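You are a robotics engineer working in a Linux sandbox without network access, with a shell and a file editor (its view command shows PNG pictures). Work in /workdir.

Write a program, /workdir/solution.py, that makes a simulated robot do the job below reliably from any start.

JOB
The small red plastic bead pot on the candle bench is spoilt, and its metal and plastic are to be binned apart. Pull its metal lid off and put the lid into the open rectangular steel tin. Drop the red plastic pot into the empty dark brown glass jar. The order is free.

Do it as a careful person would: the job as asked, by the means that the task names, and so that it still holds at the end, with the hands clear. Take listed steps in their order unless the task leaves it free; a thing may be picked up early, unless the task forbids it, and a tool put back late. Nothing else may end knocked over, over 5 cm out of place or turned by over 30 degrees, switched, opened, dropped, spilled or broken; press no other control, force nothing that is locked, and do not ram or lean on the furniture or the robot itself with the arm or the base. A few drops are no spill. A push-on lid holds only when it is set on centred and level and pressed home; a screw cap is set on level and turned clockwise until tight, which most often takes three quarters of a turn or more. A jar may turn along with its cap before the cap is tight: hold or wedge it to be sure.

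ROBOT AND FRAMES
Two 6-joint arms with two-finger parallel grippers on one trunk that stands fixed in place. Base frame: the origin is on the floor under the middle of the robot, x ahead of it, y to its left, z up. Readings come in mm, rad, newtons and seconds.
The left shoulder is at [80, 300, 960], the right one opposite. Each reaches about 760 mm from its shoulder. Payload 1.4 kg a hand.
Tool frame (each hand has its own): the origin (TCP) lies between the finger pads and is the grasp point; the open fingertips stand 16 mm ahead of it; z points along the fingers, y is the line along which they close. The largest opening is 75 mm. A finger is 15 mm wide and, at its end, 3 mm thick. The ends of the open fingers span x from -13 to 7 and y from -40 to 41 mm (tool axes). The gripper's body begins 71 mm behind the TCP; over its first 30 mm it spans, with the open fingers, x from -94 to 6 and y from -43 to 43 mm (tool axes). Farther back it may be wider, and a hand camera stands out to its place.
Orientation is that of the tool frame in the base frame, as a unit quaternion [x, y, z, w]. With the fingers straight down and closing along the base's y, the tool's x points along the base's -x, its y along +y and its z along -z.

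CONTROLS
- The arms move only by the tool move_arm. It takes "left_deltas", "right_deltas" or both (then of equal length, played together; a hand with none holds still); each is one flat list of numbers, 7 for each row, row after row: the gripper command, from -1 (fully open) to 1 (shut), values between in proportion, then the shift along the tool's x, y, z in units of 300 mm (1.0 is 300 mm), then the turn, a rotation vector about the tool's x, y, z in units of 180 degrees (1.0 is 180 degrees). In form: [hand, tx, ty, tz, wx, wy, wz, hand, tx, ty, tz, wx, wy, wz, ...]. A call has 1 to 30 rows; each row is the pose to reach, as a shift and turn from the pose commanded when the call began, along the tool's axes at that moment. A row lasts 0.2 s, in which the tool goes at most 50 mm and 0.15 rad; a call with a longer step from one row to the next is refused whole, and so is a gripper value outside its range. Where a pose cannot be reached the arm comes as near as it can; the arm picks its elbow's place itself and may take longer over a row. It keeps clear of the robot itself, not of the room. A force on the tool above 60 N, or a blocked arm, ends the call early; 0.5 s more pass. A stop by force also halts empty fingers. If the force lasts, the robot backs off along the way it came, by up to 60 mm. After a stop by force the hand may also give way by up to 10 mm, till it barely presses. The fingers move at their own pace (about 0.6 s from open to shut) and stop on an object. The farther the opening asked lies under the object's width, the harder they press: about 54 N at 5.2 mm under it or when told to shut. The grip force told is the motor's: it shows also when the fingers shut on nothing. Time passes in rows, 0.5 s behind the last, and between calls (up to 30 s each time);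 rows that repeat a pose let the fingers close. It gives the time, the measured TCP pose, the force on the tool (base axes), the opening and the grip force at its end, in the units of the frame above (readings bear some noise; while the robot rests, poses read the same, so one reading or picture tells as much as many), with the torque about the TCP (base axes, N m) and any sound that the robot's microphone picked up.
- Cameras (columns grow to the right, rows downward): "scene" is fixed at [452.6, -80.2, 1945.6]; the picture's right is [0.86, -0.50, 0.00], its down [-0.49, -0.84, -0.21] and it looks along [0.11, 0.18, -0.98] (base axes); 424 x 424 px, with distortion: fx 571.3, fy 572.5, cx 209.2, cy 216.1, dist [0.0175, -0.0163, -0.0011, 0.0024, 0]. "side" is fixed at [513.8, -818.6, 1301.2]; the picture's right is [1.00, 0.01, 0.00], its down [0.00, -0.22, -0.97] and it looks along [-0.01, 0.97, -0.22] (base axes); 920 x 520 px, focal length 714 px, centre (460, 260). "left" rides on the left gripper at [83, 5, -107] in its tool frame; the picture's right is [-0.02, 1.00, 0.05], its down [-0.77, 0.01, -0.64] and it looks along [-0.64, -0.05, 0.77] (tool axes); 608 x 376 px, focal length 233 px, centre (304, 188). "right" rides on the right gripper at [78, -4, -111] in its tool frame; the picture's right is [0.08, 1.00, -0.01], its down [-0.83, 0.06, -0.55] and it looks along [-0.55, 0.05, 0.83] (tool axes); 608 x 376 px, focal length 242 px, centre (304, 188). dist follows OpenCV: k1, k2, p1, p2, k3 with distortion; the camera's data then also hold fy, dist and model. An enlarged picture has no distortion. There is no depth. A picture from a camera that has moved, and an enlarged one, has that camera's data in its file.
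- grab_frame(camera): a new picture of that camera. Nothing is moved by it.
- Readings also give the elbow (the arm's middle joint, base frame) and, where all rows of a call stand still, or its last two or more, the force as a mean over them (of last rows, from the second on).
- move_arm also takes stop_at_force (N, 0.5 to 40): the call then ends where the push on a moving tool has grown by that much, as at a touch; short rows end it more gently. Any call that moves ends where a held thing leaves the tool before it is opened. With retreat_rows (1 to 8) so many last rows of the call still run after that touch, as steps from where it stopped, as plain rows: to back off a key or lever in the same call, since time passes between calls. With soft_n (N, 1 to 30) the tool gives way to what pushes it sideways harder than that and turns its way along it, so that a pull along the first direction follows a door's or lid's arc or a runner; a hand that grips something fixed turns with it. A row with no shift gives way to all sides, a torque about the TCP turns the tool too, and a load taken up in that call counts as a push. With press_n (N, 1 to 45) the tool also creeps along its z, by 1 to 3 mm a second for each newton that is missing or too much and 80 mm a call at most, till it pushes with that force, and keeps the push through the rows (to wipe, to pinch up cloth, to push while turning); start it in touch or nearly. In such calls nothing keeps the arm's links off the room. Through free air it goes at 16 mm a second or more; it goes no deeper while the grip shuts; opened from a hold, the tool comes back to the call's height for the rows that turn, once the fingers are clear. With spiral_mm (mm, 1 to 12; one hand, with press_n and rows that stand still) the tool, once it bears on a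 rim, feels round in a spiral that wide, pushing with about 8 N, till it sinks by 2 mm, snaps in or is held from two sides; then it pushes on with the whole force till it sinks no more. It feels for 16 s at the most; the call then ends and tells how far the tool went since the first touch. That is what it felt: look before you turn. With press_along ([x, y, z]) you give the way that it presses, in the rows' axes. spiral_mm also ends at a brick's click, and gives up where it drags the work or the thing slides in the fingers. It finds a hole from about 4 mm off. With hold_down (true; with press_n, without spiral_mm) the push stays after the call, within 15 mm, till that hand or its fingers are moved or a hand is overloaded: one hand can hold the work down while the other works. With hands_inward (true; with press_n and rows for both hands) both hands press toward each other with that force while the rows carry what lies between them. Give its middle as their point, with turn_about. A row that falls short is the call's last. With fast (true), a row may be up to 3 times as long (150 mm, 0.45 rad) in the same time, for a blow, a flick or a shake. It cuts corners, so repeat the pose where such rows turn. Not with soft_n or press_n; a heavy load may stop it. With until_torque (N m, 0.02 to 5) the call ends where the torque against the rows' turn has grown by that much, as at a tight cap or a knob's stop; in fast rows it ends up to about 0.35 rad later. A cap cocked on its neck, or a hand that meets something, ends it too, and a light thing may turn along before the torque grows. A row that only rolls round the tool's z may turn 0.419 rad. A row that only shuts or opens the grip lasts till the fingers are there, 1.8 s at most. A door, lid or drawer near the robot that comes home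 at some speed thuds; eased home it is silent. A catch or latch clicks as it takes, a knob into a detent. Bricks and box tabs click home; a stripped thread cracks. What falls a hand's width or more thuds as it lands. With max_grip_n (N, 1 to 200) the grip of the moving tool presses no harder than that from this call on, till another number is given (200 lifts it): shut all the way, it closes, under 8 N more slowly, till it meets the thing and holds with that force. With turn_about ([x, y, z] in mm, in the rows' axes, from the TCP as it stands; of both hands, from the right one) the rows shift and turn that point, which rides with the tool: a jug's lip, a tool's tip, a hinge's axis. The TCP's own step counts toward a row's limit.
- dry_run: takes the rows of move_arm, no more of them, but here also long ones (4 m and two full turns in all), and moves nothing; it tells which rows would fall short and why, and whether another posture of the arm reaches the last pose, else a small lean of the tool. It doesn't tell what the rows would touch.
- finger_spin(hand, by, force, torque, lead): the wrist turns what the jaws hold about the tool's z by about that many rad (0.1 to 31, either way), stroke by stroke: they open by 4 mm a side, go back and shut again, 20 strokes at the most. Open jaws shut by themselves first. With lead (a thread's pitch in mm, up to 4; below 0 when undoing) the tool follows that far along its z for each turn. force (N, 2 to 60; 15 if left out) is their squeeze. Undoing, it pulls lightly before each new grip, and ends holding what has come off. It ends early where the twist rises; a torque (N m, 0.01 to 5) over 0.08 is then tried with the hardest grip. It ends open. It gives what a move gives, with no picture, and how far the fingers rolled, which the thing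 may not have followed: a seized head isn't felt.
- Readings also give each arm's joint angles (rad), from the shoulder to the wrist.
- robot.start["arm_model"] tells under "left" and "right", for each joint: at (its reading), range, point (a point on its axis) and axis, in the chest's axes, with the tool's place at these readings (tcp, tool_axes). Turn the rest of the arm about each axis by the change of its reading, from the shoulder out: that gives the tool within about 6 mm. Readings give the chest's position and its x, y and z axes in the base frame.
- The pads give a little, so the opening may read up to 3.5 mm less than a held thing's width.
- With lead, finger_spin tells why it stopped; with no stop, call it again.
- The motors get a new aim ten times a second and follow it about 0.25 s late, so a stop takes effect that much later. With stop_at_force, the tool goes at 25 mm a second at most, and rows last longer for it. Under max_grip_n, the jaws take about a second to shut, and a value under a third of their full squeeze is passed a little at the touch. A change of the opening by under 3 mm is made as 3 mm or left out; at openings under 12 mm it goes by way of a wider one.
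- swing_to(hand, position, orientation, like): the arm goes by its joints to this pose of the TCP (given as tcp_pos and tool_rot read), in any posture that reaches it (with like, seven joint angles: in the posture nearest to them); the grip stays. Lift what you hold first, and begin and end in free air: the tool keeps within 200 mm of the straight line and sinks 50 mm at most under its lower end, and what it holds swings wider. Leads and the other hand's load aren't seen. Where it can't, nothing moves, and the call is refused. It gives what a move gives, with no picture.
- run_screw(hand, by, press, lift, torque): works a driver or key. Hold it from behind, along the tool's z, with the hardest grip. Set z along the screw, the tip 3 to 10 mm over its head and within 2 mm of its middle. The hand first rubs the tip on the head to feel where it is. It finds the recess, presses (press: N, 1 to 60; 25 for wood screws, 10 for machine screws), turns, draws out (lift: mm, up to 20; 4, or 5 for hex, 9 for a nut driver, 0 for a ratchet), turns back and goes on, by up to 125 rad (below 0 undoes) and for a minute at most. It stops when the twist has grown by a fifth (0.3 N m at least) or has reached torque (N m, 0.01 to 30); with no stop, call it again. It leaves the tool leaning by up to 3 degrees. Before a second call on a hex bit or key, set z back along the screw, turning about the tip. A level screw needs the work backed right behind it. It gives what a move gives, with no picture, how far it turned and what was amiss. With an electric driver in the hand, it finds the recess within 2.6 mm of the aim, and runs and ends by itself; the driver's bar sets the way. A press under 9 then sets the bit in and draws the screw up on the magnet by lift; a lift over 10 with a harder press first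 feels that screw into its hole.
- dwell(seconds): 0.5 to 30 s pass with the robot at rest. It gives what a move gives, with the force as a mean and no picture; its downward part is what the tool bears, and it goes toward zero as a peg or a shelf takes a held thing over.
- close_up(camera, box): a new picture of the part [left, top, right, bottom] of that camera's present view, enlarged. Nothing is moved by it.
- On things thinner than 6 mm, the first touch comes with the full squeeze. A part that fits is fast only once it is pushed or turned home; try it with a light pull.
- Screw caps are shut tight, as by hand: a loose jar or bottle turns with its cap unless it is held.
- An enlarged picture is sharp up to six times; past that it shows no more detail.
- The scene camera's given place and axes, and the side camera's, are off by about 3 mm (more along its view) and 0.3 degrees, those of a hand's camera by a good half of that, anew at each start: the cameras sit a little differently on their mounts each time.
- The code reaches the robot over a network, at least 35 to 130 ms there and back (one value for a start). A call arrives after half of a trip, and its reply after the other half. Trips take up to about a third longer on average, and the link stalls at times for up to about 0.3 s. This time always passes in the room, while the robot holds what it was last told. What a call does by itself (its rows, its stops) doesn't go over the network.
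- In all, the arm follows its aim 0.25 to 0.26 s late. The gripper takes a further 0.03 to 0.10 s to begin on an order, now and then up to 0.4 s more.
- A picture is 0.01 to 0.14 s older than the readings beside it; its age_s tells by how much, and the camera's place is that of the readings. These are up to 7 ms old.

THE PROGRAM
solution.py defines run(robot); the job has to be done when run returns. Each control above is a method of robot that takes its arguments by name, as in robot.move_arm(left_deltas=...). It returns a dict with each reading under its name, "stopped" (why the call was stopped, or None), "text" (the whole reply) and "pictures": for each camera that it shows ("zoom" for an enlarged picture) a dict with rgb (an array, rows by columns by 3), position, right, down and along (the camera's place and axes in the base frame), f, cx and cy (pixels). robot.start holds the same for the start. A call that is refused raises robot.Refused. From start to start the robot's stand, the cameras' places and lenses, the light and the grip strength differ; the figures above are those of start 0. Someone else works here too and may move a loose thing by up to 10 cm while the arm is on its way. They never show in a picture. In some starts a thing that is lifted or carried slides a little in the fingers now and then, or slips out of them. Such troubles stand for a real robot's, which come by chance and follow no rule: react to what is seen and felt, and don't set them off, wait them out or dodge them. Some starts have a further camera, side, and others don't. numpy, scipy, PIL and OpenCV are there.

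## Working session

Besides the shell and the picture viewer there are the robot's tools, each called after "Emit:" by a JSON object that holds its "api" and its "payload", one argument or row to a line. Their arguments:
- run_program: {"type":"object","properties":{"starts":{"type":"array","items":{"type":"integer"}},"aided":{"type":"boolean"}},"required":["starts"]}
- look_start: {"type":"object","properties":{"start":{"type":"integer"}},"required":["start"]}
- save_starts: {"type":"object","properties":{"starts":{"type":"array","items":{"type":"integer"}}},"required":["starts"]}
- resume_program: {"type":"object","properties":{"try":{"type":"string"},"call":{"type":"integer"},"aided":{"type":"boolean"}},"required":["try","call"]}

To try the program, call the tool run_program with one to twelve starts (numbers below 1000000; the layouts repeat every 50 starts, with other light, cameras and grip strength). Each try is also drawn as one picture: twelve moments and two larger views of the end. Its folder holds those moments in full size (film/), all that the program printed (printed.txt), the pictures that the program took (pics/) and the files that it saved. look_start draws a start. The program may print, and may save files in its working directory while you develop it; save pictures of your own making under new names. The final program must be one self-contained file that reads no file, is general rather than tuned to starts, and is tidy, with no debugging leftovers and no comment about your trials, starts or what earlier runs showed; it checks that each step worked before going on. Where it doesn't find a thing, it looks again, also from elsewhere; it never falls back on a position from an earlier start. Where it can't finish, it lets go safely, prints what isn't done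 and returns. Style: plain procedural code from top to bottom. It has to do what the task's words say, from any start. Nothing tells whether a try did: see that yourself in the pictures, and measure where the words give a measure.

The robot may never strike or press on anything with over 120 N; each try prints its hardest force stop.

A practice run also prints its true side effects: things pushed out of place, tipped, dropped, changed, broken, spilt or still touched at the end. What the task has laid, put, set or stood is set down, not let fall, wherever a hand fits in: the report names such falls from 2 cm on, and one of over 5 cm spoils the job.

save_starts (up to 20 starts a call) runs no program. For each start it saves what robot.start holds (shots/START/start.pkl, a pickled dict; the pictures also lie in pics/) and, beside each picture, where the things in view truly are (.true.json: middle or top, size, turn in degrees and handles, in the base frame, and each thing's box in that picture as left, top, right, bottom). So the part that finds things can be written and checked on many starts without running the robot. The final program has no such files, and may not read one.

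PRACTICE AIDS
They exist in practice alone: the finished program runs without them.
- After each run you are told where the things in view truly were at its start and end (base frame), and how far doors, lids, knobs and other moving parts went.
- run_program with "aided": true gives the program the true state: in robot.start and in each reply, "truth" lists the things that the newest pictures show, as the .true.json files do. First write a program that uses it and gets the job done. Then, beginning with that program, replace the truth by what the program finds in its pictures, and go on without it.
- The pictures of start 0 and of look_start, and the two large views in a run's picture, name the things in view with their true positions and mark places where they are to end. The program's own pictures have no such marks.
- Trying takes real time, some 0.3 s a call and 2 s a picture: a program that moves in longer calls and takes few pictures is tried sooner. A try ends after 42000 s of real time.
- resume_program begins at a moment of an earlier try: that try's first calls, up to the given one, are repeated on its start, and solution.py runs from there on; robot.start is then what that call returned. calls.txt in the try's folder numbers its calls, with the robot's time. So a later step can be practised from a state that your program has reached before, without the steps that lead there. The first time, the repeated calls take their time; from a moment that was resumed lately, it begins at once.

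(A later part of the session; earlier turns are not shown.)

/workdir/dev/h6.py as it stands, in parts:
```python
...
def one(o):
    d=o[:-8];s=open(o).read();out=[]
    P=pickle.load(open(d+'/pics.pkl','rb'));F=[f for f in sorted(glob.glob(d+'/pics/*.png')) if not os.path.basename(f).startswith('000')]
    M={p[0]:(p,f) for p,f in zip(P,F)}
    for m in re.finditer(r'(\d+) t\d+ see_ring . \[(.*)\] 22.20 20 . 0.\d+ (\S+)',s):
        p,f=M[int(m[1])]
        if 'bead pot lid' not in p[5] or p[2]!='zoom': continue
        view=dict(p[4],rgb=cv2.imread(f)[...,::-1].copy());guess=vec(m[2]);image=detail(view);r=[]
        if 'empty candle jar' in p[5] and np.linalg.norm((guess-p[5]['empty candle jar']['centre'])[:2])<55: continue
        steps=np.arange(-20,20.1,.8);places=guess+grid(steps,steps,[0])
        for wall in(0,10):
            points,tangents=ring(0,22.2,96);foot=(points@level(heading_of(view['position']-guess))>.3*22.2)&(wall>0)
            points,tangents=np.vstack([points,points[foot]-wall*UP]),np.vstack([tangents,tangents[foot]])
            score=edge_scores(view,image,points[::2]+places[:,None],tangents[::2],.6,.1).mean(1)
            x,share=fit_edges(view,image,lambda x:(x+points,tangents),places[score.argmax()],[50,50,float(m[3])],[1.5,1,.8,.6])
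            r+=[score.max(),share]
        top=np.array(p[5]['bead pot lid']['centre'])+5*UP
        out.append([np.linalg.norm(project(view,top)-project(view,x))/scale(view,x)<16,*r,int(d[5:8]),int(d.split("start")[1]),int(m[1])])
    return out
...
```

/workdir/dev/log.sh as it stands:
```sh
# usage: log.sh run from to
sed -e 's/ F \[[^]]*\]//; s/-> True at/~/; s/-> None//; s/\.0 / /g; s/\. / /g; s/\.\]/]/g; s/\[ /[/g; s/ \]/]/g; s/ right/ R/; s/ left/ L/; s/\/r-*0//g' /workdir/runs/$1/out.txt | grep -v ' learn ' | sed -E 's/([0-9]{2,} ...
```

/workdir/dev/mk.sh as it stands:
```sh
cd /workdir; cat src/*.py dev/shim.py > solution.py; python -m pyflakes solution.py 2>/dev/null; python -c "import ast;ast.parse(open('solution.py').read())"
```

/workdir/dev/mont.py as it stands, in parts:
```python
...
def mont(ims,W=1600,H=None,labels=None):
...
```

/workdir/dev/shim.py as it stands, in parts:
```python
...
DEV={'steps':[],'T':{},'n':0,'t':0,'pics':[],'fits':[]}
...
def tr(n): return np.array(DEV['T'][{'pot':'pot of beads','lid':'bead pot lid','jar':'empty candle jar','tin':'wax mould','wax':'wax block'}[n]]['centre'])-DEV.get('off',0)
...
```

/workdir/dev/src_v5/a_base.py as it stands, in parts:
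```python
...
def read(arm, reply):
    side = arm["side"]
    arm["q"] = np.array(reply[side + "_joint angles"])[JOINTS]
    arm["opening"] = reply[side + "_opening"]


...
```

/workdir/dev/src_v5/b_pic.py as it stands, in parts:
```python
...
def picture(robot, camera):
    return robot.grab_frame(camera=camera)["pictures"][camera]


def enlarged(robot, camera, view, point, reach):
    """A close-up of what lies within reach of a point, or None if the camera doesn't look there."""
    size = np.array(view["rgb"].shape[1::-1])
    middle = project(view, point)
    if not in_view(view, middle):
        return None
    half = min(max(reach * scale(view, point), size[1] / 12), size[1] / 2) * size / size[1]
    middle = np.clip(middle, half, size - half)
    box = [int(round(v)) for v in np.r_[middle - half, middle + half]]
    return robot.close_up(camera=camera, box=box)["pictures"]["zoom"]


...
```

```bash
cd /workdir && for s in 20732 12; do sh dev/log.sh 028_start$s | grep "see_pot\|face_pot\|measure\|grip . 0" | head -13 | cut -c1-112; done
```

```text
16 t10 see_pot R [551 -78 907] 55 -> [542 -79 933 -3.3 -3.5] None
16 t10 face_pot R {} -> [551 -78 907]  off [-8.5 -0.8 20]
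18 t10 see_pot R [551 -78 907] 75 -> [542 -78 933 -3.1 -3.2] None
18 t10 measure_height R {} [551 -78 907]  
28 t22 see_pot R [547 -80 920] 55 -> [547 -81 920 -0.1 -0] None
28 t22 face_pot R {} -> [547 -80 920] 
31 t25 see_pot R [547 -80 920] 18 -> [546 -78 918 2 0.9] None
34 t27 see_pot R [547 -80 920] 18 -> [548 -77 919 1.6 1.3] None
39 t31 see_pot R [547 -80 920] 18 -> [548 -79 919 1.7 2.1] None
41 t33 grip R 0  at [545 -85 956] h59/t36 open 44 pot [21 -1.7 45] lid [5.9 -1.8 24]
44 t38 see_pot L [547 -80 920] 75 -> [543 -89 949 -3.7 1.7] None
47 t40 see_pot L [547 -80 920] 18 -> [543 -76 920 -0.8 -0.7] None
52 t47 grip L 0  at [539 -76 910] h-26/t87/r1 open 42 pot [1.2 2.1 16] lid [-23 2 14]
33 t26 see_pot R [478 -222 916] 55 -> [503 -229 917 -3.4 -5.6] None
33 t26 face_pot R {} -> [503 -229 915]  off [-0.7 4.7 -5.1]
35 t26 see_pot R [503 -229 915] 75 -> [503 -229 917 -3.1 -5.3] None
35 t26 measure_height R {} [503 -229 915]  
48 t43 see_pot R [473 -234 904] 55 -> [502 -235 903 -0.7 -0.7] None
48 t43 face_pot R {} -> [502 -235 903] 
51 t46 see_pot R [502 -235 903] 18 -> [501 -231 901 2.1 -0.6] None
55 t49 see_pot R [502 -235 903] 18 -> [503 -234 903 0.5 -1.2] None
59 t51 see_pot R [502 -235 903] 18 -> [503 -234 904 -0.3 -1.2] None
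61 t54 grip R 0  at [499 -240 935] h52/t34 open 44 pot [3.3 2.6 22] lid [-11 2.5 1.1]
64 t60 see_pot L [502 -235 903] 75 -> [512 -223 912 -1.7 -3.8] None
67 t61 see_pot L [502 -235 903] 18 -> [503 -233 903 -1.1 -0.6] None
72 t69 grip L 0  at [495 -232 894] h-33/t87 open 42 pot [-21 8.1 4.8] lid [-46 7.2 4.1]
```

Emit:
{"api": "run_program", "payload": {
  "starts": [30140,30242,30343,30444,30546,30648,30749,30800,30901,31003,31105,31232]
}}

```text
start 30140: the program ran to its end; ended at 91 s after 96 calls; force stops 0; side effects: none; picture: runs/029_start30140/film.png
truly, at the start (base frame, mm): pot of beads middle [526.0, -51.0, 919.0], turned -4.0 degrees; empty candle jar middle [702.0, 156.0, 938.0], turned -5.0 degrees; grimy ring middle [592.0, -364.0, 902.0], turned -9.0 degrees; wax block middle [618.0, 242.0, 920.0], turned -64.0 degrees; bead pot lid middle [526.0, -51.0, 944.0], turned -4.0 degrees; wax mould middle [669.0, -168.0, 924.0], turned -6.0 degrees; wicks drawer middle [609.0, 542.0, 683.0], slid to 0.0 (shut 0.0, open 400.0); scent oils drawer middle [695.0, -528.0, 683.0], slid to 0.0 (shut 0.0, open 400.0); ultrasonic cleaner start key middle [815.0, -390.0, 931.0], slid to -0.0 (shut 0.0, open 2.0); wax blocks drawer middle [652.0, 7.0, 683.0], slid to 0.0 (shut 0.0, open 400.0)
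truly, at the end (base frame, mm): pot of beads middle [693.0, 148.0, 927.0], turned -65.0 degrees; empty candle jar middle [700.0, 157.0, 938.0], turned -5.0 degrees; grimy ring middle [592.0, -364.0, 902.0], turned -9.0 degrees; wax block middle [618.0, 242.0, 920.0], turned -64.0 degrees; bead pot lid middle [659.0, -171.0, 908.0], turned -72.0 degrees; wax mould middle [668.0, -171.0, 924.0], turned -4.0 degrees; ultrasonic cleaner start key middle [815.0, -390.0, 931.0], slid to -0.0 (shut 0.0, open 2.0); tarnished bangle middle [646.0, -684.0, 904.0], turned 5.0 degrees
truly, parts that move: wicks drawer slides from 0 (shut) to 400 (open) mm: 0 at the start, 0 to 0 on the way, 0 at the end; scent oils drawer slides from 0 (shut) to 400 (open) mm: 0 at the start, 0 to 0 on the way, 0 at the end; ultrasonic cleaner start key slides from 0 (shut) to 2 (open) mm: -0 at the start, -0 to -0 on the way, -0 at the end; wax blocks drawer slides from 0 (shut) to 400 (open) mm: 0 at the start, 0 to 0 on the way, 0 at the end; wax melter temperature dial turns from 0 (shut) to 180 (open) degrees: 0 at the start, 0 to 0 on the way, 0 at the end; wax melter tap turns from 0 (shut) to 90 (open) degrees: 0 at the start, 0 to 0 on the way, 0 at the end; wax melter lid turns from 0 (shut) to 100 (open) degrees: -0 at the start, -0 to -0 on the way, -0 at the end
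Done: the lid is in the tin and the pot is in the jar.

start 30242: the program ran to its end; ended at 219 s after 189 calls; force stops 0; side effects: mould was pushed out of place; mould was dropped, not set down; picture: runs/029_start30242/film.png
truly, at the start (base frame, mm): pot of beads middle [510.0, -192.0, 924.0], turned -11.0 degrees; empty candle jar middle [711.0, -35.0, 943.0], turned -17.0 degrees; bead pot lid middle [510.0, -192.0, 949.0], turned -11.0 degrees; wax mould middle [641.0, -322.0, 929.0], turned -22.0 degrees; wax block middle [569.0, 73.0, 926.0], turned -134.0 degrees; grimy ring middle [639.0, -455.0, 907.0], turned 7.0 degrees; wax blocks drawer middle [641.0, -151.0, 688.0], slid to 0.0 (shut 0.0, open 400.0); wicks drawer middle [675.0, 384.0, 688.0], slid to 0.0 (shut 0.0, open 400.0); wax melter tap middle [747.0, 346.0, 1088.0], turned to 0.0 degrees (shut 0.0, open 90.0); wax melter temperature dial middle [795.0, 312.0, 994.0], turned to 0.0 degrees (shut 0.0, open 180.0); ultrasonic cleaner start key middle [746.0, -567.0, 936.0], slid to -0.0 (shut 0.0, open 2.0)
truly, at the end (base frame, mm): pot of beads middle [712.0, -23.0, 932.0], turned -124.0 degrees; empty candle jar middle [706.0, -34.0, 943.0], turned -16.0 degrees; bead pot lid middle [497.0, -286.0, 909.0], turned -61.0 degrees; grimy ring middle [639.0, -455.0, 907.0], turned 7.0 degrees; wax block middle [569.0, 73.0, 926.0], turned -134.0 degrees; wax melter tap middle [747.0, 346.0, 1088.0], turned to 0.0 degrees (shut 0.0, open 90.0); wax mould middle [601.0, -83.0, 929.0], turned -84.0 degrees; wax melter temperature dial middle [795.0, 312.0, 994.0], turned to 0.0 degrees (shut 0.0, open 180.0); ultrasonic cleaner start key middle [746.0,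 -567.0, 936.0], slid to -0.0 (shut 0.0, open 2.0); wax melter middle [838.0, 369.0, 1039.0], turned -94.0 degrees
truly, parts that move: wax blocks drawer slides from 0 (shut) to 400 (open) mm: 0 at the start, 0 to 0 on the way, 0 at the end; wicks drawer slides from 0 (shut) to 400 (open) mm: 0 at the start, 0 to 0 on the way, 0 at the end; wax melter tap turns from 0 (shut) to 90 (open) degrees: 0 at the start, 0 to 0 on the way, 0 at the end; wax melter temperature dial turns from 0 (shut) to 180 (open) degrees: 0 at the start, 0 to 0 on the way, 0 at the end; ultrasonic cleaner start key slides from 0 (shut) to 2 (open) mm: -0 at the start, -0 to -0 on the way, -0 at the end; scent oils drawer slides from 0 (shut) to 400 (open) mm: 0 at the start, 0 to 0 on the way, 0 at the end
Not done: the lid is not known to be in the tin.

start 30343: the program ran to its end; ended at 90 s after 97 calls; force stops 0; side effects: none; picture: runs/029_start30343/film.png
truly, at the start (base frame, mm): pot of beads middle [537.0, -149.0, 919.0], turned 14.0 degrees; empty candle jar middle [715.0, 14.0, 938.0], turned 9.0 degrees; bead pot lid middle [537.0, -149.0, 945.0], turned 14.0 degrees; wax block middle [622.0, 159.0, 923.0], turned -69.0 degrees; grimy ring middle [610.0, -491.0, 902.0], turned -4.0 degrees; wax mould middle [699.0, -281.0, 924.0], turned 11.0 degrees; wicks drawer middle [661.0, 413.0, 684.0], slid to 0.0 (shut 0.0, open 400.0); wax blocks drawer middle [654.0, -124.0, 684.0], slid to 0.0 (shut 0.0, open 400.0); wax melter tap middle [735.0, 379.0, 1083.0], turned to 0.0 degrees (shut 0.0, open 90.0); wax melter temperature dial middle [784.0, 346.0, 989.0], turned to 0.0 degrees (shut 0.0, open 180.0); ultrasonic cleaner start key middle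 [780.0, -534.0, 931.0], slid to -0.0 (shut 0.0, open 2.0)
truly, at the end (base frame, mm): pot of beads middle [730.0, 23.0, 925.0], turned -141.0 degrees; empty candle jar middle [718.0, 17.0, 938.0], turned 6.0 degrees; wax block middle [622.0, 159.0, 923.0], turned -69.0 degrees; grimy ring middle [610.0, -491.0, 902.0], turned -4.0 degrees; bead pot lid middle [687.0, -282.0, 908.0], turned -31.0 degrees; wax mould middle [699.0, -281.0, 924.0], turned 11.0 degrees; wax melter tap middle [735.0, 379.0, 1083.0], turned to 0.0 degrees (shut 0.0, open 90.0); wax melter temperature dial middle [784.0, 346.0, 989.0], turned to 0.0 degrees (shut 0.0, open 180.0); wicks drawer middle [661.0, 413.0, 684.0], slid to 0.0 (shut 0.0, open 400.0); ultrasonic cleaner start key middle [780.0, -534.0, 931.0], slid to -0.0 (shut 0.0, open 2.0); wax melter middle [825.0, 406.0, 1034.0], turned -91.0 degrees
truly, parts that move: wicks drawer slides from 0 (shut) to 400 (open) mm: 0 at the start, 0 to 0 on the way, 0 at the end; wax blocks drawer slides from 0 (shut) to 400 (open) mm: 0 at the start, 0 to 0 on the way, 0 at the end; wax melter tap turns from 0 (shut) to 90 (open) degrees: 0 at the start, 0 to 0 on the way, 0 at the end; wax melter temperature dial turns from 0 (shut) to 180 (open) degrees: 0 at the start, 0 to 0 on the way, 0 at the end; ultrasonic cleaner start key slides from 0 (shut) to 2 (open) mm: -0 at the start, -0 to -0 on the way, -0 at the end; wax melter lid turns from 0 (shut) to 100 (open) degrees: -0 at the start, -0 to -0 on the way, -0 at the end
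Done: the lid is in the tin and the pot is in the jar.

start 30444: the program ran to its end; ended at 98 s after 102 calls; force stops 0; side effects: none; picture: runs/029_start30444/film.png
truly, at the start (base frame, mm): pot of beads middle [533.0, -122.0, 926.0], turned 8.0 degrees; empty candle jar middle [726.0, 60.0, 944.0], turned -12.0 degrees; bead pot lid middle [533.0, -122.0, 951.0], turned 8.0 degrees; wax block middle [644.0, 186.0, 930.0], turned -46.0 degrees; wax mould middle [669.0, -229.0, 931.0], turned 0.0 degrees; grimy ring middle [671.0, -418.0, 909.0], turned 10.0 degrees; wicks drawer middle [662.0, 465.0, 690.0], slid to 0.0 (shut 0.0, open 400.0); wax blocks drawer middle [657.0, -71.0, 690.0], slid to 0.0 (shut 0.0, open 400.0); wax melter temperature dial middle [785.0, 399.0, 996.0], turned to 0.0 degrees (shut 0.0, open 180.0); wax melter tap middle [736.0, 431.0, 1089.0], turned to 0.0 degrees (shut 0.0, open 90.0); scent oils drawer middle [652.0, -608.0, 690.0], slid to 0.0 (shut 0.0, open 400.0)
truly, at the end (base frame, mm): pot of beads middle [730.0, 46.0, 932.0], turned -3.0 degrees; empty candle jar middle [720.0, 54.0, 944.0], turned -1.0 degrees; wax block middle [644.0, 186.0, 930.0], turned -46.0 degrees; bead pot lid middle [660.0, -229.0, 915.0], turned -47.0 degrees; wax mould middle [670.0, -230.0, 931.0], turned 1.0 degrees; grimy ring middle [671.0, -418.0, 909.0], turned 10.0 degrees; wax melter tap middle [736.0, 431.0, 1089.0], turned to 0.0 degrees (shut 0.0, open 90.0); wax melter temperature dial middle [785.0, 399.0, 996.0], turned to 0.0 degrees (shut 0.0, open 180.0); ultrasonic cleaner start key middle [783.0, -481.0, 938.0], slid to -0.0 (shut 0.0, open 2.0); wicks drawer middle [662.0, 465.0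, 690.0], slid to 0.0 (shut 0.0, open 400.0)
truly, parts that move: wicks drawer slides from 0 (shut) to 400 (open) mm: 0 at the start, 0 to 0 on the way, 0 at the end; wax blocks drawer slides from 0 (shut) to 400 (open) mm: 0 at the start, 0 to 0 on the way, 0 at the end; wax melter temperature dial turns from 0 (shut) to 180 (open) degrees: 0 at the start, 0 to 0 on the way, 0 at the end; wax melter tap turns from 0 (shut) to 90 (open) degrees: 0 at the start, 0 to 0 on the way, 0 at the end; scent oils drawer slides from 0 (shut) to 400 (open) mm: 0 at the start, 0 to 0 on the way, 0 at the end; ultrasonic cleaner start key slides from 0 (shut) to 2 (open) mm: -0 at the start, -0 to -0 on the way, -0 at the end; wax melter lid turns from 0 (shut) to 100 (open) degrees: -0 at the start, -0 to -0 on the way, -0 at the end
Done: the lid is in the tin and the pot is in the jar.

start 30546: the program ran to its end; ended at 104 s after 101 calls; force stops 0; side effects: none; picture: runs/029_start30546/film.png
truly, at the start (base frame, mm): pot of beads middle [552.0, -135.0, 913.0], turned -17.0 degrees; empty candle jar middle [720.0, 31.0, 932.0], turned -13.0 degrees; bead pot lid middle [552.0, -135.0, 939.0], turned -17.0 degrees; wax block middle [558.0, 141.0, 917.0], turned -58.0 degrees; grimy ring middle [678.0, -442.0, 896.0], turned 5.0 degrees; wax mould middle [712.0, -242.0, 918.0], turned 11.0 degrees; wicks drawer middle [655.0, 445.0, 678.0], slid to 0.0 (shut 0.0, open 400.0); wax blocks drawer middle [661.0, -91.0, 678.0], slid to 0.0 (shut 0.0, open 400.0); wax melter tap middle [729.0, 413.0, 1077.0], turned to 0.0 degrees (shut 0.0, open 90.0); wax melter temperature dial middle [780.0, 382.0, 983.0], turned to 0.0 degrees (shut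 0.0, open 180.0); ultrasonic cleaner start key middle [797.0, -498.0, 925.0], slid to -0.0 (shut 0.0, open 2.0)
truly, at the end (base frame, mm): pot of beads middle [726.0, 27.0, 919.0], turned 28.0 degrees; empty candle jar middle [715.0, 33.0, 932.0], turned -13.0 degrees; wax block middle [558.0, 141.0, 917.0], turned -58.0 degrees; grimy ring middle [678.0, -442.0, 896.0], turned 5.0 degrees; bead pot lid middle [708.0, -246.0, 902.0], turned -62.0 degrees; wax mould middle [713.0, -244.0, 918.0], turned 11.0 degrees; wax melter tap middle [729.0, 413.0, 1077.0], turned to 0.0 degrees (shut 0.0, open 90.0); wax melter temperature dial middle [780.0, 382.0, 983.0], turned to 0.0 degrees (shut 0.0, open 180.0); ultrasonic cleaner start key middle [797.0, -498.0, 925.0], slid to -0.0 (shut 0.0, open 2.0)
truly, parts that move: wicks drawer slides from 0 (shut) to 400 (open) mm: 0 at the start, 0 to 0 on the way, 0 at the end; wax blocks drawer slides from 0 (shut) to 400 (open) mm: 0 at the start, 0 to 0 on the way, 0 at the end; wax melter tap turns from 0 (shut) to 90 (open) degrees: 0 at the start, 0 to 0 on the way, 0 at the end; wax melter temperature dial turns from 0 (shut) to 180 (open) degrees: 0 at the start, 0 to 0 on the way, 0 at the end; ultrasonic cleaner start key slides from 0 (shut) to 2 (open) mm: -0 at the start, -0 to -0 on the way, -0 at the end
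Done: the lid is in the tin and the pot is in the jar.

start 30648: the program ran to its end; ended at 90 s after 93 calls; force stops 0; side effects: none; picture: runs/029_start30648/film.png
truly, at the start (base frame, mm): pot of beads middle [521.0, -146.0, 920.0], turned -13.0 degrees; empty candle jar middle [712.0, 29.0, 939.0], turned -1.0 degrees; grimy ring middle [567.0, -369.0, 903.0], turned 10.0 degrees; wax block middle [552.0, 184.0, 922.0], turned -54.0 degrees; bead pot lid middle [521.0, -146.0, 945.0], turned -13.0 degrees; wax mould middle [680.0, -277.0, 925.0], turned -7.0 degrees; wicks drawer middle [642.0, 443.0, 685.0], slid to 0.0 (shut 0.0, open 400.0); wax blocks drawer middle [647.0, -93.0, 685.0], slid to 0.0 (shut 0.0, open 400.0); wax melter tap middle [716.0, 411.0, 1084.0], turned to 0.0 degrees (shut 0.0, open 90.0); wax melter temperature dial middle [766.0, 380.0, 990.0], turned to 0.0 degrees (shut 0.0, open 180.0)
truly, at the end (base frame, mm): pot of beads middle [715.0, 48.0, 926.0], turned -93.0 degrees; empty candle jar middle [708.0, 32.0, 939.0], turned 2.0 degrees; grimy ring middle [567.0, -369.0, 903.0], turned 10.0 degrees; wax block middle [552.0, 184.0, 922.0], turned -54.0 degrees; bead pot lid middle [667.0, -277.0, 909.0], turned -77.0 degrees; wax mould middle [679.0, -278.0, 925.0], turned -6.0 degrees; wax melter tap middle [716.0, 411.0, 1084.0], turned to 0.0 degrees (shut 0.0, open 90.0); wax melter temperature dial middle [766.0, 380.0, 990.0], turned to 0.0 degrees (shut 0.0, open 180.0); ultrasonic cleaner start key middle [781.0, -500.0, 932.0], slid to -0.0 (shut 0.0, open 2.0); wicks drawer middle [642.0, 443.0, 685.0], slid to 0.0 (shut 0.0, open 400.0)
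truly, parts that move: wicks drawer slides from 0 (shut) to 400 (open) mm: 0 at the start, 0 to 0 on the way, 0 at the end; wax blocks drawer slides from 0 (shut) to 400 (open) mm: 0 at the start, 0 to 0 on the way, 0 at the end; wax melter tap turns from 0 (shut) to 90 (open) degrees: 0 at the start, 0 to 0 on the way, 0 at the end; wax melter temperature dial turns from 0 (shut) to 180 (open) degrees: 0 at the start, 0 to 0 on the way, 0 at the end; ultrasonic cleaner start key slides from 0 (shut) to 2 (open) mm: -0 at the start, -0 to -0 on the way, -0 at the end; scent oils drawer slides from 0 (shut) to 400 (open) mm: 0 at the start, 0 to 0 on the way, 0 at the end
Done: the lid is in the tin and the pot is in the jar.

start 30749: the program ran to its end; ended at 87 s after 95 calls; force stops 0; side effects: none; picture: runs/029_start30749/film.png
truly, at the start (base frame, mm): pot of beads middle [516.0, -98.0, 922.0], turned 1.0 degrees; empty candle jar middle [707.0, 76.0, 940.0], turned 9.0 degrees; grimy ring middle [542.0, -389.0, 905.0], turned -15.0 degrees; bead pot lid middle [516.0, -98.0, 947.0], turned 1.0 degrees; wax block middle [617.0, 186.0, 924.0], turned -129.0 degrees; wax mould middle [658.0, -240.0, 927.0], turned 5.0 degrees; wicks drawer middle [649.0, 467.0, 686.0], slid to 0.0 (shut 0.0, open 400.0); wax blocks drawer middle [646.0, -70.0, 686.0], slid to 0.0 (shut 0.0, open 400.0); wax melter temperature dial middle [772.0, 402.0, 992.0], turned to 0.0 degrees (shut 0.0, open 180.0); wax melter tap middle [723.0, 434.0, 1085.0], turned to 0.0 degrees (shut 0.0, open 90.0); ultrasonic cleaner start key middle [774.0, -478.0, 934.0], slid to -0.0 (shut 0.0, open 2.0); scent oils drawer middle [643.0, -606.0, 686.0],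 slid to 0.0 (shut 0.0, open 400.0)
truly, at the end (base frame, mm): pot of beads middle [690.0, 79.0, 930.0], turned -65.0 degrees; empty candle jar middle [693.0, 83.0, 940.0], turned 13.0 degrees; grimy ring middle [542.0, -389.0, 905.0], turned -15.0 degrees; wax block middle [617.0, 186.0, 924.0], turned -129.0 degrees; bead pot lid middle [651.0, -239.0, 911.0], turned -48.0 degrees; wax mould middle [658.0, -240.0, 927.0], turned 5.0 degrees; wax melter tap middle [723.0, 434.0, 1085.0], turned to 0.0 degrees (shut 0.0, open 90.0); wax melter temperature dial middle [772.0, 402.0, 992.0], turned to 0.0 degrees (shut 0.0, open 180.0); ultrasonic cleaner start key middle [774.0, -478.0, 934.0], slid to -0.0 (shut 0.0, open 2.0); wicks drawer middle [649.0, 467.0, 686.0], slid to 0.0 (shut 0.0, open 400.0)
truly, parts that move: wicks drawer slides from 0 (shut) to 400 (open) mm: 0 at the start, 0 to 0 on the way, 0 at the end; wax blocks drawer slides from 0 (shut) to 400 (open) mm: 0 at the start, 0 to 0 on the way, 0 at the end; wax melter temperature dial turns from 0 (shut) to 180 (open) degrees: 0 at the start, 0 to 0 on the way, 0 at the end; wax melter tap turns from 0 (shut) to 90 (open) degrees: 0 at the start, 0 to 0 on the way, 0 at the end; ultrasonic cleaner start key slides from 0 (shut) to 2 (open) mm: -0 at the start, -0 to -0 on the way, -0 at the end; scent oils drawer slides from 0 (shut) to 400 (open) mm: 0 at the start, 0 to 0 on the way, 0 at the end; wax melter lid turns from 0 (shut) to 100 (open) degrees: -0 at the start, -0 to -0 on the way, -0 at the end
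Done: the lid is in the tin and the pot is in the jar.

start 30800: the program ran to its end; ended at 94 s after 95 calls; force stops 0; side effects: none; picture: runs/029_start30800/film.png
truly, at the start (base frame, mm): pot of beads middle [568.0, -41.0, 920.0], turned -8.0 degrees; empty candle jar middle [729.0, 160.0, 938.0], turned -5.0 degrees; wax block middle [543.0, 300.0, 922.0], turned -22.0 degrees; bead pot lid middle [568.0, -41.0, 945.0], turned -8.0 degrees; wax mould middle [729.0, -140.0, 925.0], turned -12.0 degrees; wicks drawer middle [623.0, 549.0, 684.0], slid to 0.0 (shut 0.0, open 400.0); wax melter temperature dial middle [753.0, 497.0, 990.0], turned to 0.0 degrees (shut 0.0, open 180.0); wax melter tap middle [700.0, 523.0, 1083.0], turned to 0.0 degrees (shut 0.0, open 90.0); scent oils drawer middle [730.0, -519.0, 684.0], slid to 0.0 (shut 0.0, open 400.0); wax blocks drawer middle [677.0, 15.0, 684.0], slid to 0.0 (shut 0.0, open 400.0)
truly, at the end (base frame, mm): pot of beads middle [735.0, 171.0, 928.0], turned -17.0 degrees; empty candle jar middle [729.0, 163.0, 938.0], turned -6.0 degrees; wax block middle [543.0, 300.0, 922.0], turned -22.0 degrees; grimy ring middle [691.0, -292.0, 902.0], turned 35.0 degrees; bead pot lid middle [717.0, -141.0, 909.0], turned -85.0 degrees; wax mould middle [727.0, -143.0, 925.0], turned -11.0 degrees; wax melter tap middle [700.0, 523.0, 1083.0], turned to 0.0 degrees (shut 0.0, open 90.0); ultrasonic cleaner start key middle [847.0, -378.0, 932.0], slid to -0.0 (shut 0.0, open 2.0); wax melter temperature dial middle [753.0, 497.0, 990.0], turned to 0.0 degrees (shut 0.0, open 180.0); tarnished bangle middle [684.0, -676.0, 905.0], turned 6.0 degrees; ultrasonic cleaner middle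 [924.0, -331.0, 936.0], turned -84.0 degrees
truly, parts that move: wicks drawer slides from 0 (shut) to 400 (open) mm: 0 at the start, 0 to 0 on the way, 0 at the end; wax melter temperature dial turns from 0 (shut) to 180 (open) degrees: 0 at the start, 0 to 0 on the way, 0 at the end; wax melter tap turns from 0 (shut) to 90 (open) degrees: 0 at the start, 0 to 0 on the way, 0 at the end; scent oils drawer slides from 0 (shut) to 400 (open) mm: 0 at the start, 0 to 0 on the way, 0 at the end; wax blocks drawer slides from 0 (shut) to 400 (open) mm: 0 at the start, 0 to 0 on the way, 0 at the end; ultrasonic cleaner start key slides from 0 (shut) to 2 (open) mm: -0 at the start, -0 to -0 on the way, -0 at the end; wax melter lid turns from 0 (shut) to 100 (open) degrees: -0 at the start, -0 to -0 on the way, -0 at the end
Done: the lid is in the tin and the pot is in the jar.

start 30901: the program ran to its end; ended at 89 s after 94 calls; force stops 0; side effects: none; picture: runs/029_start30901/film.png
truly, at the start (base frame, mm): pot of beads middle [519.0, -114.0, 916.0], turned 3.0 degrees; empty candle jar middle [694.0, 39.0, 935.0], turned 13.0 degrees; bead pot lid middle [519.0, -114.0, 941.0], turned 3.0 degrees; wax block middle [596.0, 121.0, 919.0], turned -55.0 degrees; grimy ring middle [635.0, -428.0, 899.0], turned -28.0 degrees; wax mould middle [674.0, -266.0, 921.0], turned 19.0 degrees; wicks drawer middle [619.0, 453.0, 681.0], slid to 0.0 (shut 0.0, open 400.0); wax melter temperature dial middle [744.0, 392.0, 986.0], turned to 0.0 degrees (shut 0.0, open 180.0); wax melter tap middle [693.0, 422.0, 1080.0], turned to 0.0 degrees (shut 0.0, open 90.0); wax blocks drawer middle [636.0, -83.0, 681.0], slid to 0.0 (shut 0.0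, open 400.0); ultrasonic cleaner start key middle [780.0, -487.0, 928.0], slid to -0.0 (shut 0.0, open 2.0)
truly, at the end (base frame, mm): pot of beads middle [696.0, 36.0, 922.0], turned 8.0 degrees; empty candle jar middle [694.0, 39.0, 935.0], turned 13.0 degrees; grimy ring middle [635.0, -428.0, 899.0], turned -28.0 degrees; bead pot lid middle [657.0, -270.0, 905.0], turned -36.0 degrees; wax mould middle [674.0, -266.0, 921.0], turned 19.0 degrees; wax block middle [596.0, 121.0, 919.0], turned -55.0 degrees; wax melter tap middle [693.0, 422.0, 1080.0], turned to 0.0 degrees (shut 0.0, open 90.0); wax melter temperature dial middle [744.0, 392.0, 986.0], turned to 0.0 degrees (shut 0.0, open 180.0); ultrasonic cleaner start key middle [780.0, -487.0, 928.0], slid to -0.0 (shut 0.0, open 2.0); wicks drawer middle [619.0, 453.0, 681.0], slid to 0.0 (shut 0.0, open 400.0)
truly, parts that move: wicks drawer slides from 0 (shut) to 400 (open) mm: 0 at the start, 0 to 0 on the way, 0 at the end; wax melter temperature dial turns from 0 (shut) to 180 (open) degrees: 0 at the start, 0 to 0 on the way, 0 at the end; wax melter tap turns from 0 (shut) to 90 (open) degrees: 0 at the start, 0 to 0 on the way, 0 at the end; wax blocks drawer slides from 0 (shut) to 400 (open) mm: 0 at the start, 0 to 0 on the way, 0 at the end; ultrasonic cleaner start key slides from 0 (shut) to 2 (open) mm: -0 at the start, -0 to -0 on the way, -0 at the end; scent oils drawer slides from 0 (shut) to 400 (open) mm: 0 at the start, 0 to 0 on the way, 0 at the end
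Done: the lid is in the tin and the pot is in the jar.

start 31003: the program ran to its end; ended at 88 s after 92 calls; force stops 0; side effects: none; picture: runs/029_start31003/film.png
truly, at the start (base frame, mm): pot of beads middle [540.0, -160.0, 918.0], turned -7.0 degrees; empty candle jar middle [715.0, 6.0, 936.0], turned -16.0 degrees; bead pot lid middle [540.0, -160.0, 943.0], turned -7.0 degrees; wax block middle [574.0, 175.0, 920.0], turned -103.0 degrees; grimy ring middle [555.0, -456.0, 900.0], turned 44.0 degrees; wax mould middle [703.0, -282.0, 923.0], turned -1.0 degrees; wicks drawer middle [648.0, 417.0, 682.0], slid to 0.0 (shut 0.0, open 400.0); wax blocks drawer middle [655.0, -120.0, 682.0], slid to 0.0 (shut 0.0, open 400.0); wax melter tap middle [722.0, 385.0, 1081.0], turned to 0.0 degrees (shut 0.0, open 90.0); wax melter temperature dial middle [773.0, 354.0, 988.0], turned to 0.0 degrees (shut 0.0, open 180.0)
truly, at the end (base frame, mm): pot of beads middle [721.0, 2.0, 926.0], turned 4.0 degrees; empty candle jar middle [715.0, 7.0, 936.0], turned -16.0 degrees; grimy ring middle [555.0, -456.0, 900.0], turned 44.0 degrees; wax block middle [574.0, 175.0, 920.0], turned -103.0 degrees; bead pot lid middle [695.0, -285.0, 907.0], turned -66.0 degrees; wax mould middle [702.0, -285.0, 923.0], turned 1.0 degrees; wax melter tap middle [722.0, 385.0, 1081.0], turned to 0.0 degrees (shut 0.0, open 90.0); wax melter temperature dial middle [773.0, 354.0, 988.0], turned to 0.0 degrees (shut 0.0, open 180.0); wicks drawer middle [648.0, 417.0, 682.0], slid to 0.0 (shut 0.0, open 400.0); ultrasonic cleaner start key middle [791.0, -526.0, 930.0], slid to -0.0 (shut 0.0, open 2.0); wax melter middle [812.0, 414.0, 1033.0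], turned -89.0 degrees
truly, parts that move: wicks drawer slides from 0 (shut) to 400 (open) mm: 0 at the start, 0 to 0 on the way, 0 at the end; wax blocks drawer slides from 0 (shut) to 400 (open) mm: 0 at the start, 0 to 0 on the way, 0 at the end; wax melter tap turns from 0 (shut) to 90 (open) degrees: 0 at the start, 0 to 0 on the way, 0 at the end; wax melter temperature dial turns from 0 (shut) to 180 (open) degrees: 0 at the start, 0 to 0 on the way, 0 at the end; ultrasonic cleaner start key slides from 0 (shut) to 2 (open) mm: -0 at the start, -0 to -0 on the way, -0 at the end
Done: the lid is in the tin and the pot is in the jar.

start 31105: the program ran to its end; ended at 91 s after 95 calls; force stops 0; side effects: none; picture: runs/029_start31105/film.png
truly, at the start (base frame, mm): pot of beads middle [554.0, -178.0, 918.0], turned -10.0 degrees; empty candle jar middle [741.0, -8.0, 937.0], turned -9.0 degrees; bead pot lid middle [554.0, -178.0, 944.0], turned -10.0 degrees; grimy ring middle [564.0, -481.0, 901.0], turned 47.0 degrees; wax mould middle [692.0, -280.0, 923.0], turned -9.0 degrees; wax block middle [631.0, 52.0, 921.0], turned -85.0 degrees; wicks drawer middle [686.0, 403.0, 683.0], slid to 0.0 (shut 0.0, open 400.0); wax blocks drawer middle [672.0, -134.0, 683.0], slid to 0.0 (shut 0.0, open 400.0); wax melter tap middle [759.0, 368.0, 1082.0], turned to 0.0 degrees (shut 0.0, open 90.0); wax melter temperature dial middle [808.0, 335.0, 988.0], turned to 0.0 degrees (shut 0.0, open 180.0)
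truly, at the end (base frame, mm): pot of beads middle [740.0, -2.0, 924.0], turned -60.0 degrees; empty candle jar middle [737.0, -7.0, 937.0], turned -10.0 degrees; grimy ring middle [564.0, -481.0, 901.0], turned 47.0 degrees; bead pot lid middle [678.0, -282.0, 907.0], turned -73.0 degrees; wax mould middle [689.0, -283.0, 923.0], turned -7.0 degrees; wax melter tap middle [759.0, 368.0, 1082.0], turned to 0.0 degrees (shut 0.0, open 90.0); wax block middle [631.0, 52.0, 921.0], turned -85.0 degrees; wax melter temperature dial middle [808.0, 335.0, 988.0], turned to 0.0 degrees (shut 0.0, open 180.0); wicks drawer middle [686.0, 403.0, 683.0], slid to 0.0 (shut 0.0, open 400.0); ultrasonic cleaner start key middle [791.0, -545.0, 930.0], slid to -0.0 (shut 0.0, open 2.0); wax melter middle [850.0, 394.0, 1033.0], turned -92.0 degrees
truly, parts that move: wicks drawer slides from 0 (shut) to 400 (open) mm: 0 at the start, 0 to 0 on the way, 0 at the end; wax blocks drawer slides from 0 (shut) to 400 (open) mm: 0 at the start, 0 to 0 on the way, 0 at the end; wax melter tap turns from 0 (shut) to 90 (open) degrees: 0 at the start, 0 to 0 on the way, 0 at the end; wax melter temperature dial turns from 0 (shut) to 180 (open) degrees: 0 at the start, 0 to 0 on the way, 0 at the end; ultrasonic cleaner start key slides from 0 (shut) to 2 (open) mm: -0 at the start, -0 to -0 on the way, -0 at the end; wax melter lid turns from 0 (shut) to 100 (open) degrees: -0 at the start, -0 to -0 on the way, -0 at the end
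Done: the lid is in the tin and the pot is in the jar.

start 31232: the program ran to its end; ended at 91 s after 94 calls; force stops 0; side effects: none; picture: runs/029_start31232/film.png
truly, at the start (base frame, mm): pot of beads middle [543.0, -79.0, 928.0], turned -1.0 degrees; empty candle jar middle [714.0, 89.0, 947.0], turned -18.0 degrees; wax block middle [546.0, 220.0, 930.0], turned -64.0 degrees; grimy ring middle [591.0, -381.0, 911.0], turned 3.0 degrees; bead pot lid middle [543.0, -79.0, 954.0], turned -1.0 degrees; wax mould middle [698.0, -204.0, 933.0], turned 9.0 degrees; wicks drawer middle [656.0, 482.0, 693.0], slid to 0.0 (shut 0.0, open 400.0); wax blocks drawer middle [662.0, -54.0, 693.0], slid to 0.0 (shut 0.0, open 400.0); wax melter temperature dial middle [781.0, 419.0, 998.0], turned to 0.0 degrees (shut 0.0, open 180.0); wax melter tap middle [730.0, 450.0, 1092.0], turned to 0.0 degrees (shut 0.0, open 90.0); ultrasonic cleaner start key middle [796.0, -461.0, 940.0], slid to -0.0 (shut 0.0, open 2.0); scent oils drawer middle [667.0, -591.0, 693.0], slid to 0.0 (shut 0.0, open 400.0)
truly, at the end (base frame, mm): pot of beads middle [705.0, 94.0, 934.0], turned 45.0 degrees; empty candle jar middle [712.0, 89.0, 947.0], turned -18.0 degrees; wax block middle [546.0, 220.0, 930.0], turned -64.0 degrees; grimy ring middle [591.0, -381.0, 911.0], turned 3.0 degrees; bead pot lid middle [688.0, -207.0, 917.0], turned -52.0 degrees; wax mould middle [698.0, -205.0, 933.0], turned 9.0 degrees; wax melter tap middle [730.0, 450.0, 1092.0], turned to 0.0 degrees (shut 0.0, open 90.0); wax melter temperature dial middle [781.0, 419.0, 998.0], turned to 0.0 degrees (shut 0.0, open 180.0); ultrasonic cleaner start key middle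 [796.0, -461.0, 940.0], slid to -0.0 (shut 0.0, open 2.0); wicks drawer middle [656.0, 482.0, 693.0], slid to 0.0 (shut 0.0, open 400.0)
truly, parts that move: wicks drawer slides from 0 (shut) to 400 (open) mm: 0 at the start, 0 to 0 on the way, 0 at the end; wax blocks drawer slides from 0 (shut) to 400 (open) mm: 0 at the start, 0 to 0 on the way, 0 at the end; wax melter temperature dial turns from 0 (shut) to 180 (open) degrees: 0 at the start, 0 to 0 on the way, 0 at the end; wax melter tap turns from 0 (shut) to 90 (open) degrees: 0 at the start, 0 to 0 on the way, 0 at the end; ultrasonic cleaner start key slides from 0 (shut) to 2 (open) mm: -0 at the start, -0 to -0 on the way, -0 at the end; scent oils drawer slides from 0 (shut) to 400 (open) mm: 0 at the start, 0 to 0 on the way, 0 at the end; wax melter lid turns from 0 (shut) to 100 (open) degrees: -0 at the start, -0 to -0 on the way, -0 at the end
Done: the lid is in the tin and the pot is in the jar.
```

View /workdir/runs/029_start30242/film.png

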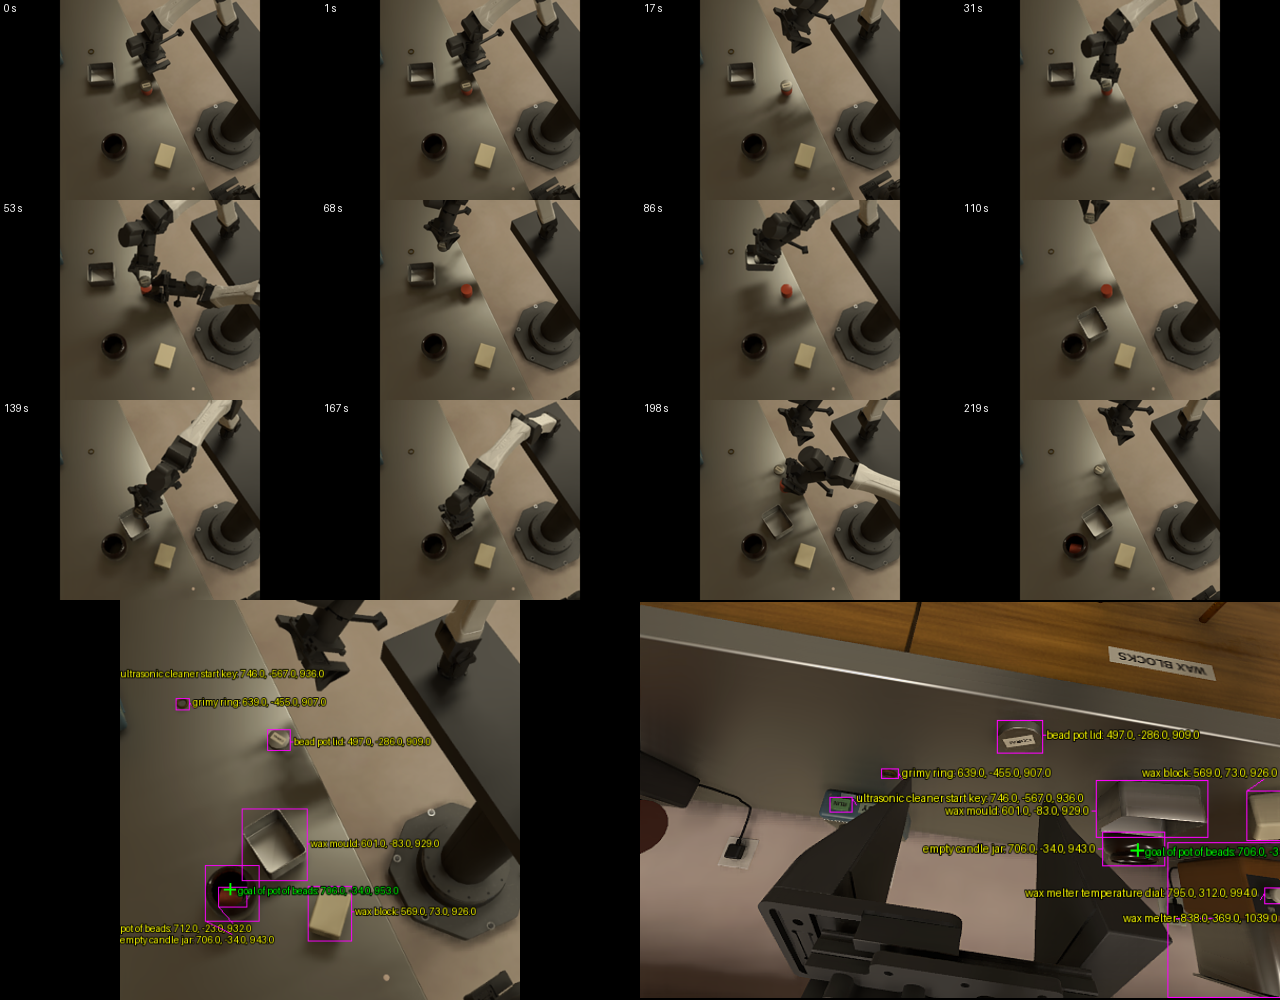

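```bash
cd /workdir && awk '{printf "%s:%d%s ", $1,$2,substr($4,1,1)}' runs/029_start30242/calls.txt | cut -c330-1500; grep -n "off" dev/shim.py | cut -c1-170
```

```text
:37m 52:37g 53:37c 54:39m 55:41m 56:42m 57:44m 58:46m 59:46m 60:47m 61:48m 62:50m 63:51m 64:52m 65:53g 66:53c 67:55m 68:59m 69:59s 70:61m 71:63m 72:68m 73:68g 74:68c 75:68c 76:68g 77:68c 78:68c 79:72m 80:72g 81:72c 82:74m 83:75g 84:75c 85:78m 86:79m 87:80m 88:81m 89:83m 90:85m 91:85g 92:86c 93:89m 94:89g 95:91c 96:93m 97:93g 98:96c 99:99m 100:99g 101:101c 102:104m 103:104g 104:106c 105:110m 106:110g 107:113c 108:116m 109:116g 110:119c 111:122m 112:122g 113:123c 114:125m 115:125g 116:126c 117:128m 118:130m 119:131m 120:132m 121:134m 122:136m 123:136g 124:136c 125:139m 126:139g 127:140c 128:142m 129:143m 130:145m 131:147m 132:147g 133:148c 134:150m 135:150g 136:151c 137:153m 138:155m 139:157m 140:158m 141:158g 142:159c 143:161m 144:161g 145:162c 146:165m 147:166m 148:168m 149:171m 150:174m 151:175m 152:176m 153:179m 154:181m 155:182m 156:182g 157:186m 158:186g 159:188m 160:189m 161:191m 162:192m 163:193m 164:195m 165:198m 166:198g 167:198c 168:200m 169:201m 170:202m 171:204m 172:204g 173:204c 174:204g 175:204c 176:204g 177:205c 178:207m 179:208m 180:208c 181:209m 182:212m 183:215m 184:215g 185:216c 186:216c 187:216c 188:217m 189:219m 
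29:def tr(n): return np.array(DEV['T'][{'pot':'pot of beads','lid':'bead pot lid','jar':'empty candle jar','tin':'wax mould','wax':'wax block'}[n]]['centre'])-DEV.get('of
52:        if name=='face_pot' and r is not None and DEV['T'] and 'off' not in DEV: DEV['off']=tr('pot')-r;x+=' off '+_fmt(DEV['off'])
```

```bash
cd /workdir && python - <<'E'
s=open('dev/shim.py').read()
s=s.replace("and 'off' not in DEV: DEV['off']=tr('pot')-r;","and DEV.get('noff',0)<2: DEV['noff']=DEV.get('noff',0)+1;DEV['off']=DEV.get('off',0)+tr('pot')-r;")
open('dev/shim.py','w').write(s)
import cv2,glob,numpy as np,sys
sys.path.insert(0,'dev');from mont import mont
d='runs/029_start30242/'
C=[int(l.split()[0]) for l in open(d+'calls.txt') if l.split()[-1] in('grab_frame','close_up')]
F=[f for f in sorted(glob.glob(d+'pics/*.png')) if '/000_' not in f];print(len(C),len(F));M=dict(zip(C,F))
ns=[83,91,94];cv2.imwrite('v.png',mont([cv2.imread(M[n])[::-1,::-1] for n in ns],H=260,labels=[str(n) for n in ns]))
E
sh dev/mk.sh
```

```text
96 96
```

View /workdir/v.png

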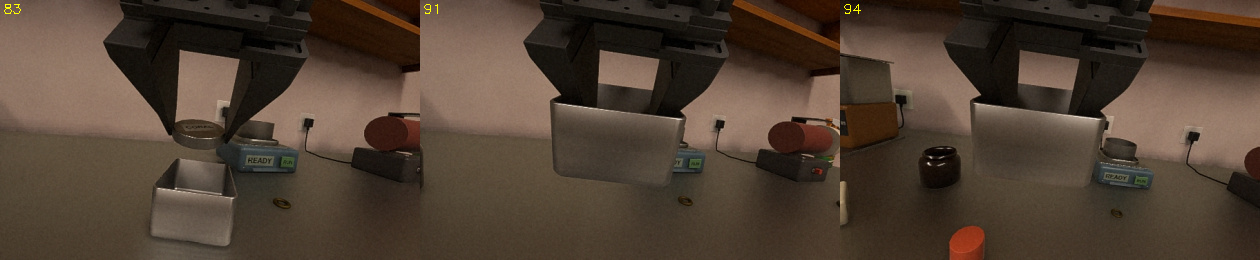

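Emit:
{"api": "run_program", "payload": {
  "starts": [30242],
  "aided": true
}}

```text
start 30242: the program ran to its end; ended at 98 s after 108 calls; force stops 0; side effects: none; picture: runs/030_start30242/film.png
truly, at the start (base frame, mm): pot of beads middle [510.0, -192.0, 924.0], turned -11.0 degrees; empty candle jar middle [711.0, -35.0, 943.0], turned -17.0 degrees; bead pot lid middle [510.0, -192.0, 949.0], turned -11.0 degrees; wax mould middle [641.0, -322.0, 929.0], turned -22.0 degrees; wax block middle [569.0, 73.0, 926.0], turned -134.0 degrees; grimy ring middle [639.0, -455.0, 907.0], turned 7.0 degrees; wax blocks drawer middle [641.0, -151.0, 688.0], slid to 0.0 (shut 0.0, open 400.0); wicks drawer middle [675.0, 384.0, 688.0], slid to 0.0 (shut 0.0, open 400.0); wax melter tap middle [747.0, 346.0, 1088.0], turned to 0.0 degrees (shut 0.0, open 90.0); wax melter temperature dial middle [795.0, 312.0, 994.0], turned to 0.0 degrees (shut 0.0, open 180.0); ultrasonic cleaner start key middle [746.0, -567.0, 936.0], slid to -0.0 (shut 0.0, open 2.0)
truly, at the end (base frame, mm): pot of beads middle [712.0, -40.0, 930.0], turned -34.0 degrees; empty candle jar middle [711.0, -37.0, 943.0], turned -17.0 degrees; bead pot lid middle [628.0, -319.0, 913.0], turned -86.0 degrees; wax mould middle [640.0, -323.0, 929.0], turned -21.0 degrees; grimy ring middle [639.0, -455.0, 907.0], turned 7.0 degrees; wax block middle [569.0, 73.0, 926.0], turned -134.0 degrees; wax melter tap middle [747.0, 346.0, 1088.0], turned to 0.0 degrees (shut 0.0, open 90.0); wax melter temperature dial middle [795.0, 312.0, 994.0], turned to 0.0 degrees (shut 0.0, open 180.0); ultrasonic cleaner start key middle [746.0, -567.0, 936.0], slid to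 -0.0 (shut 0.0, open 2.0); wax melter middle [838.0, 369.0, 1039.0], turned -94.0 degrees
truly, parts that move: wax blocks drawer slides from 0 (shut) to 400 (open) mm: 0 at the start, 0 to 0 on the way, 0 at the end; wicks drawer slides from 0 (shut) to 400 (open) mm: 0 at the start, 0 to 0 on the way, 0 at the end; wax melter tap turns from 0 (shut) to 90 (open) degrees: 0 at the start, 0 to 0 on the way, 0 at the end; wax melter temperature dial turns from 0 (shut) to 180 (open) degrees: 0 at the start, 0 to 0 on the way, 0 at the end; ultrasonic cleaner start key slides from 0 (shut) to 2 (open) mm: -0 at the start, -0 to -0 on the way, -0 at the end
Done: the lid is in the tin and the pot is in the jar.
```

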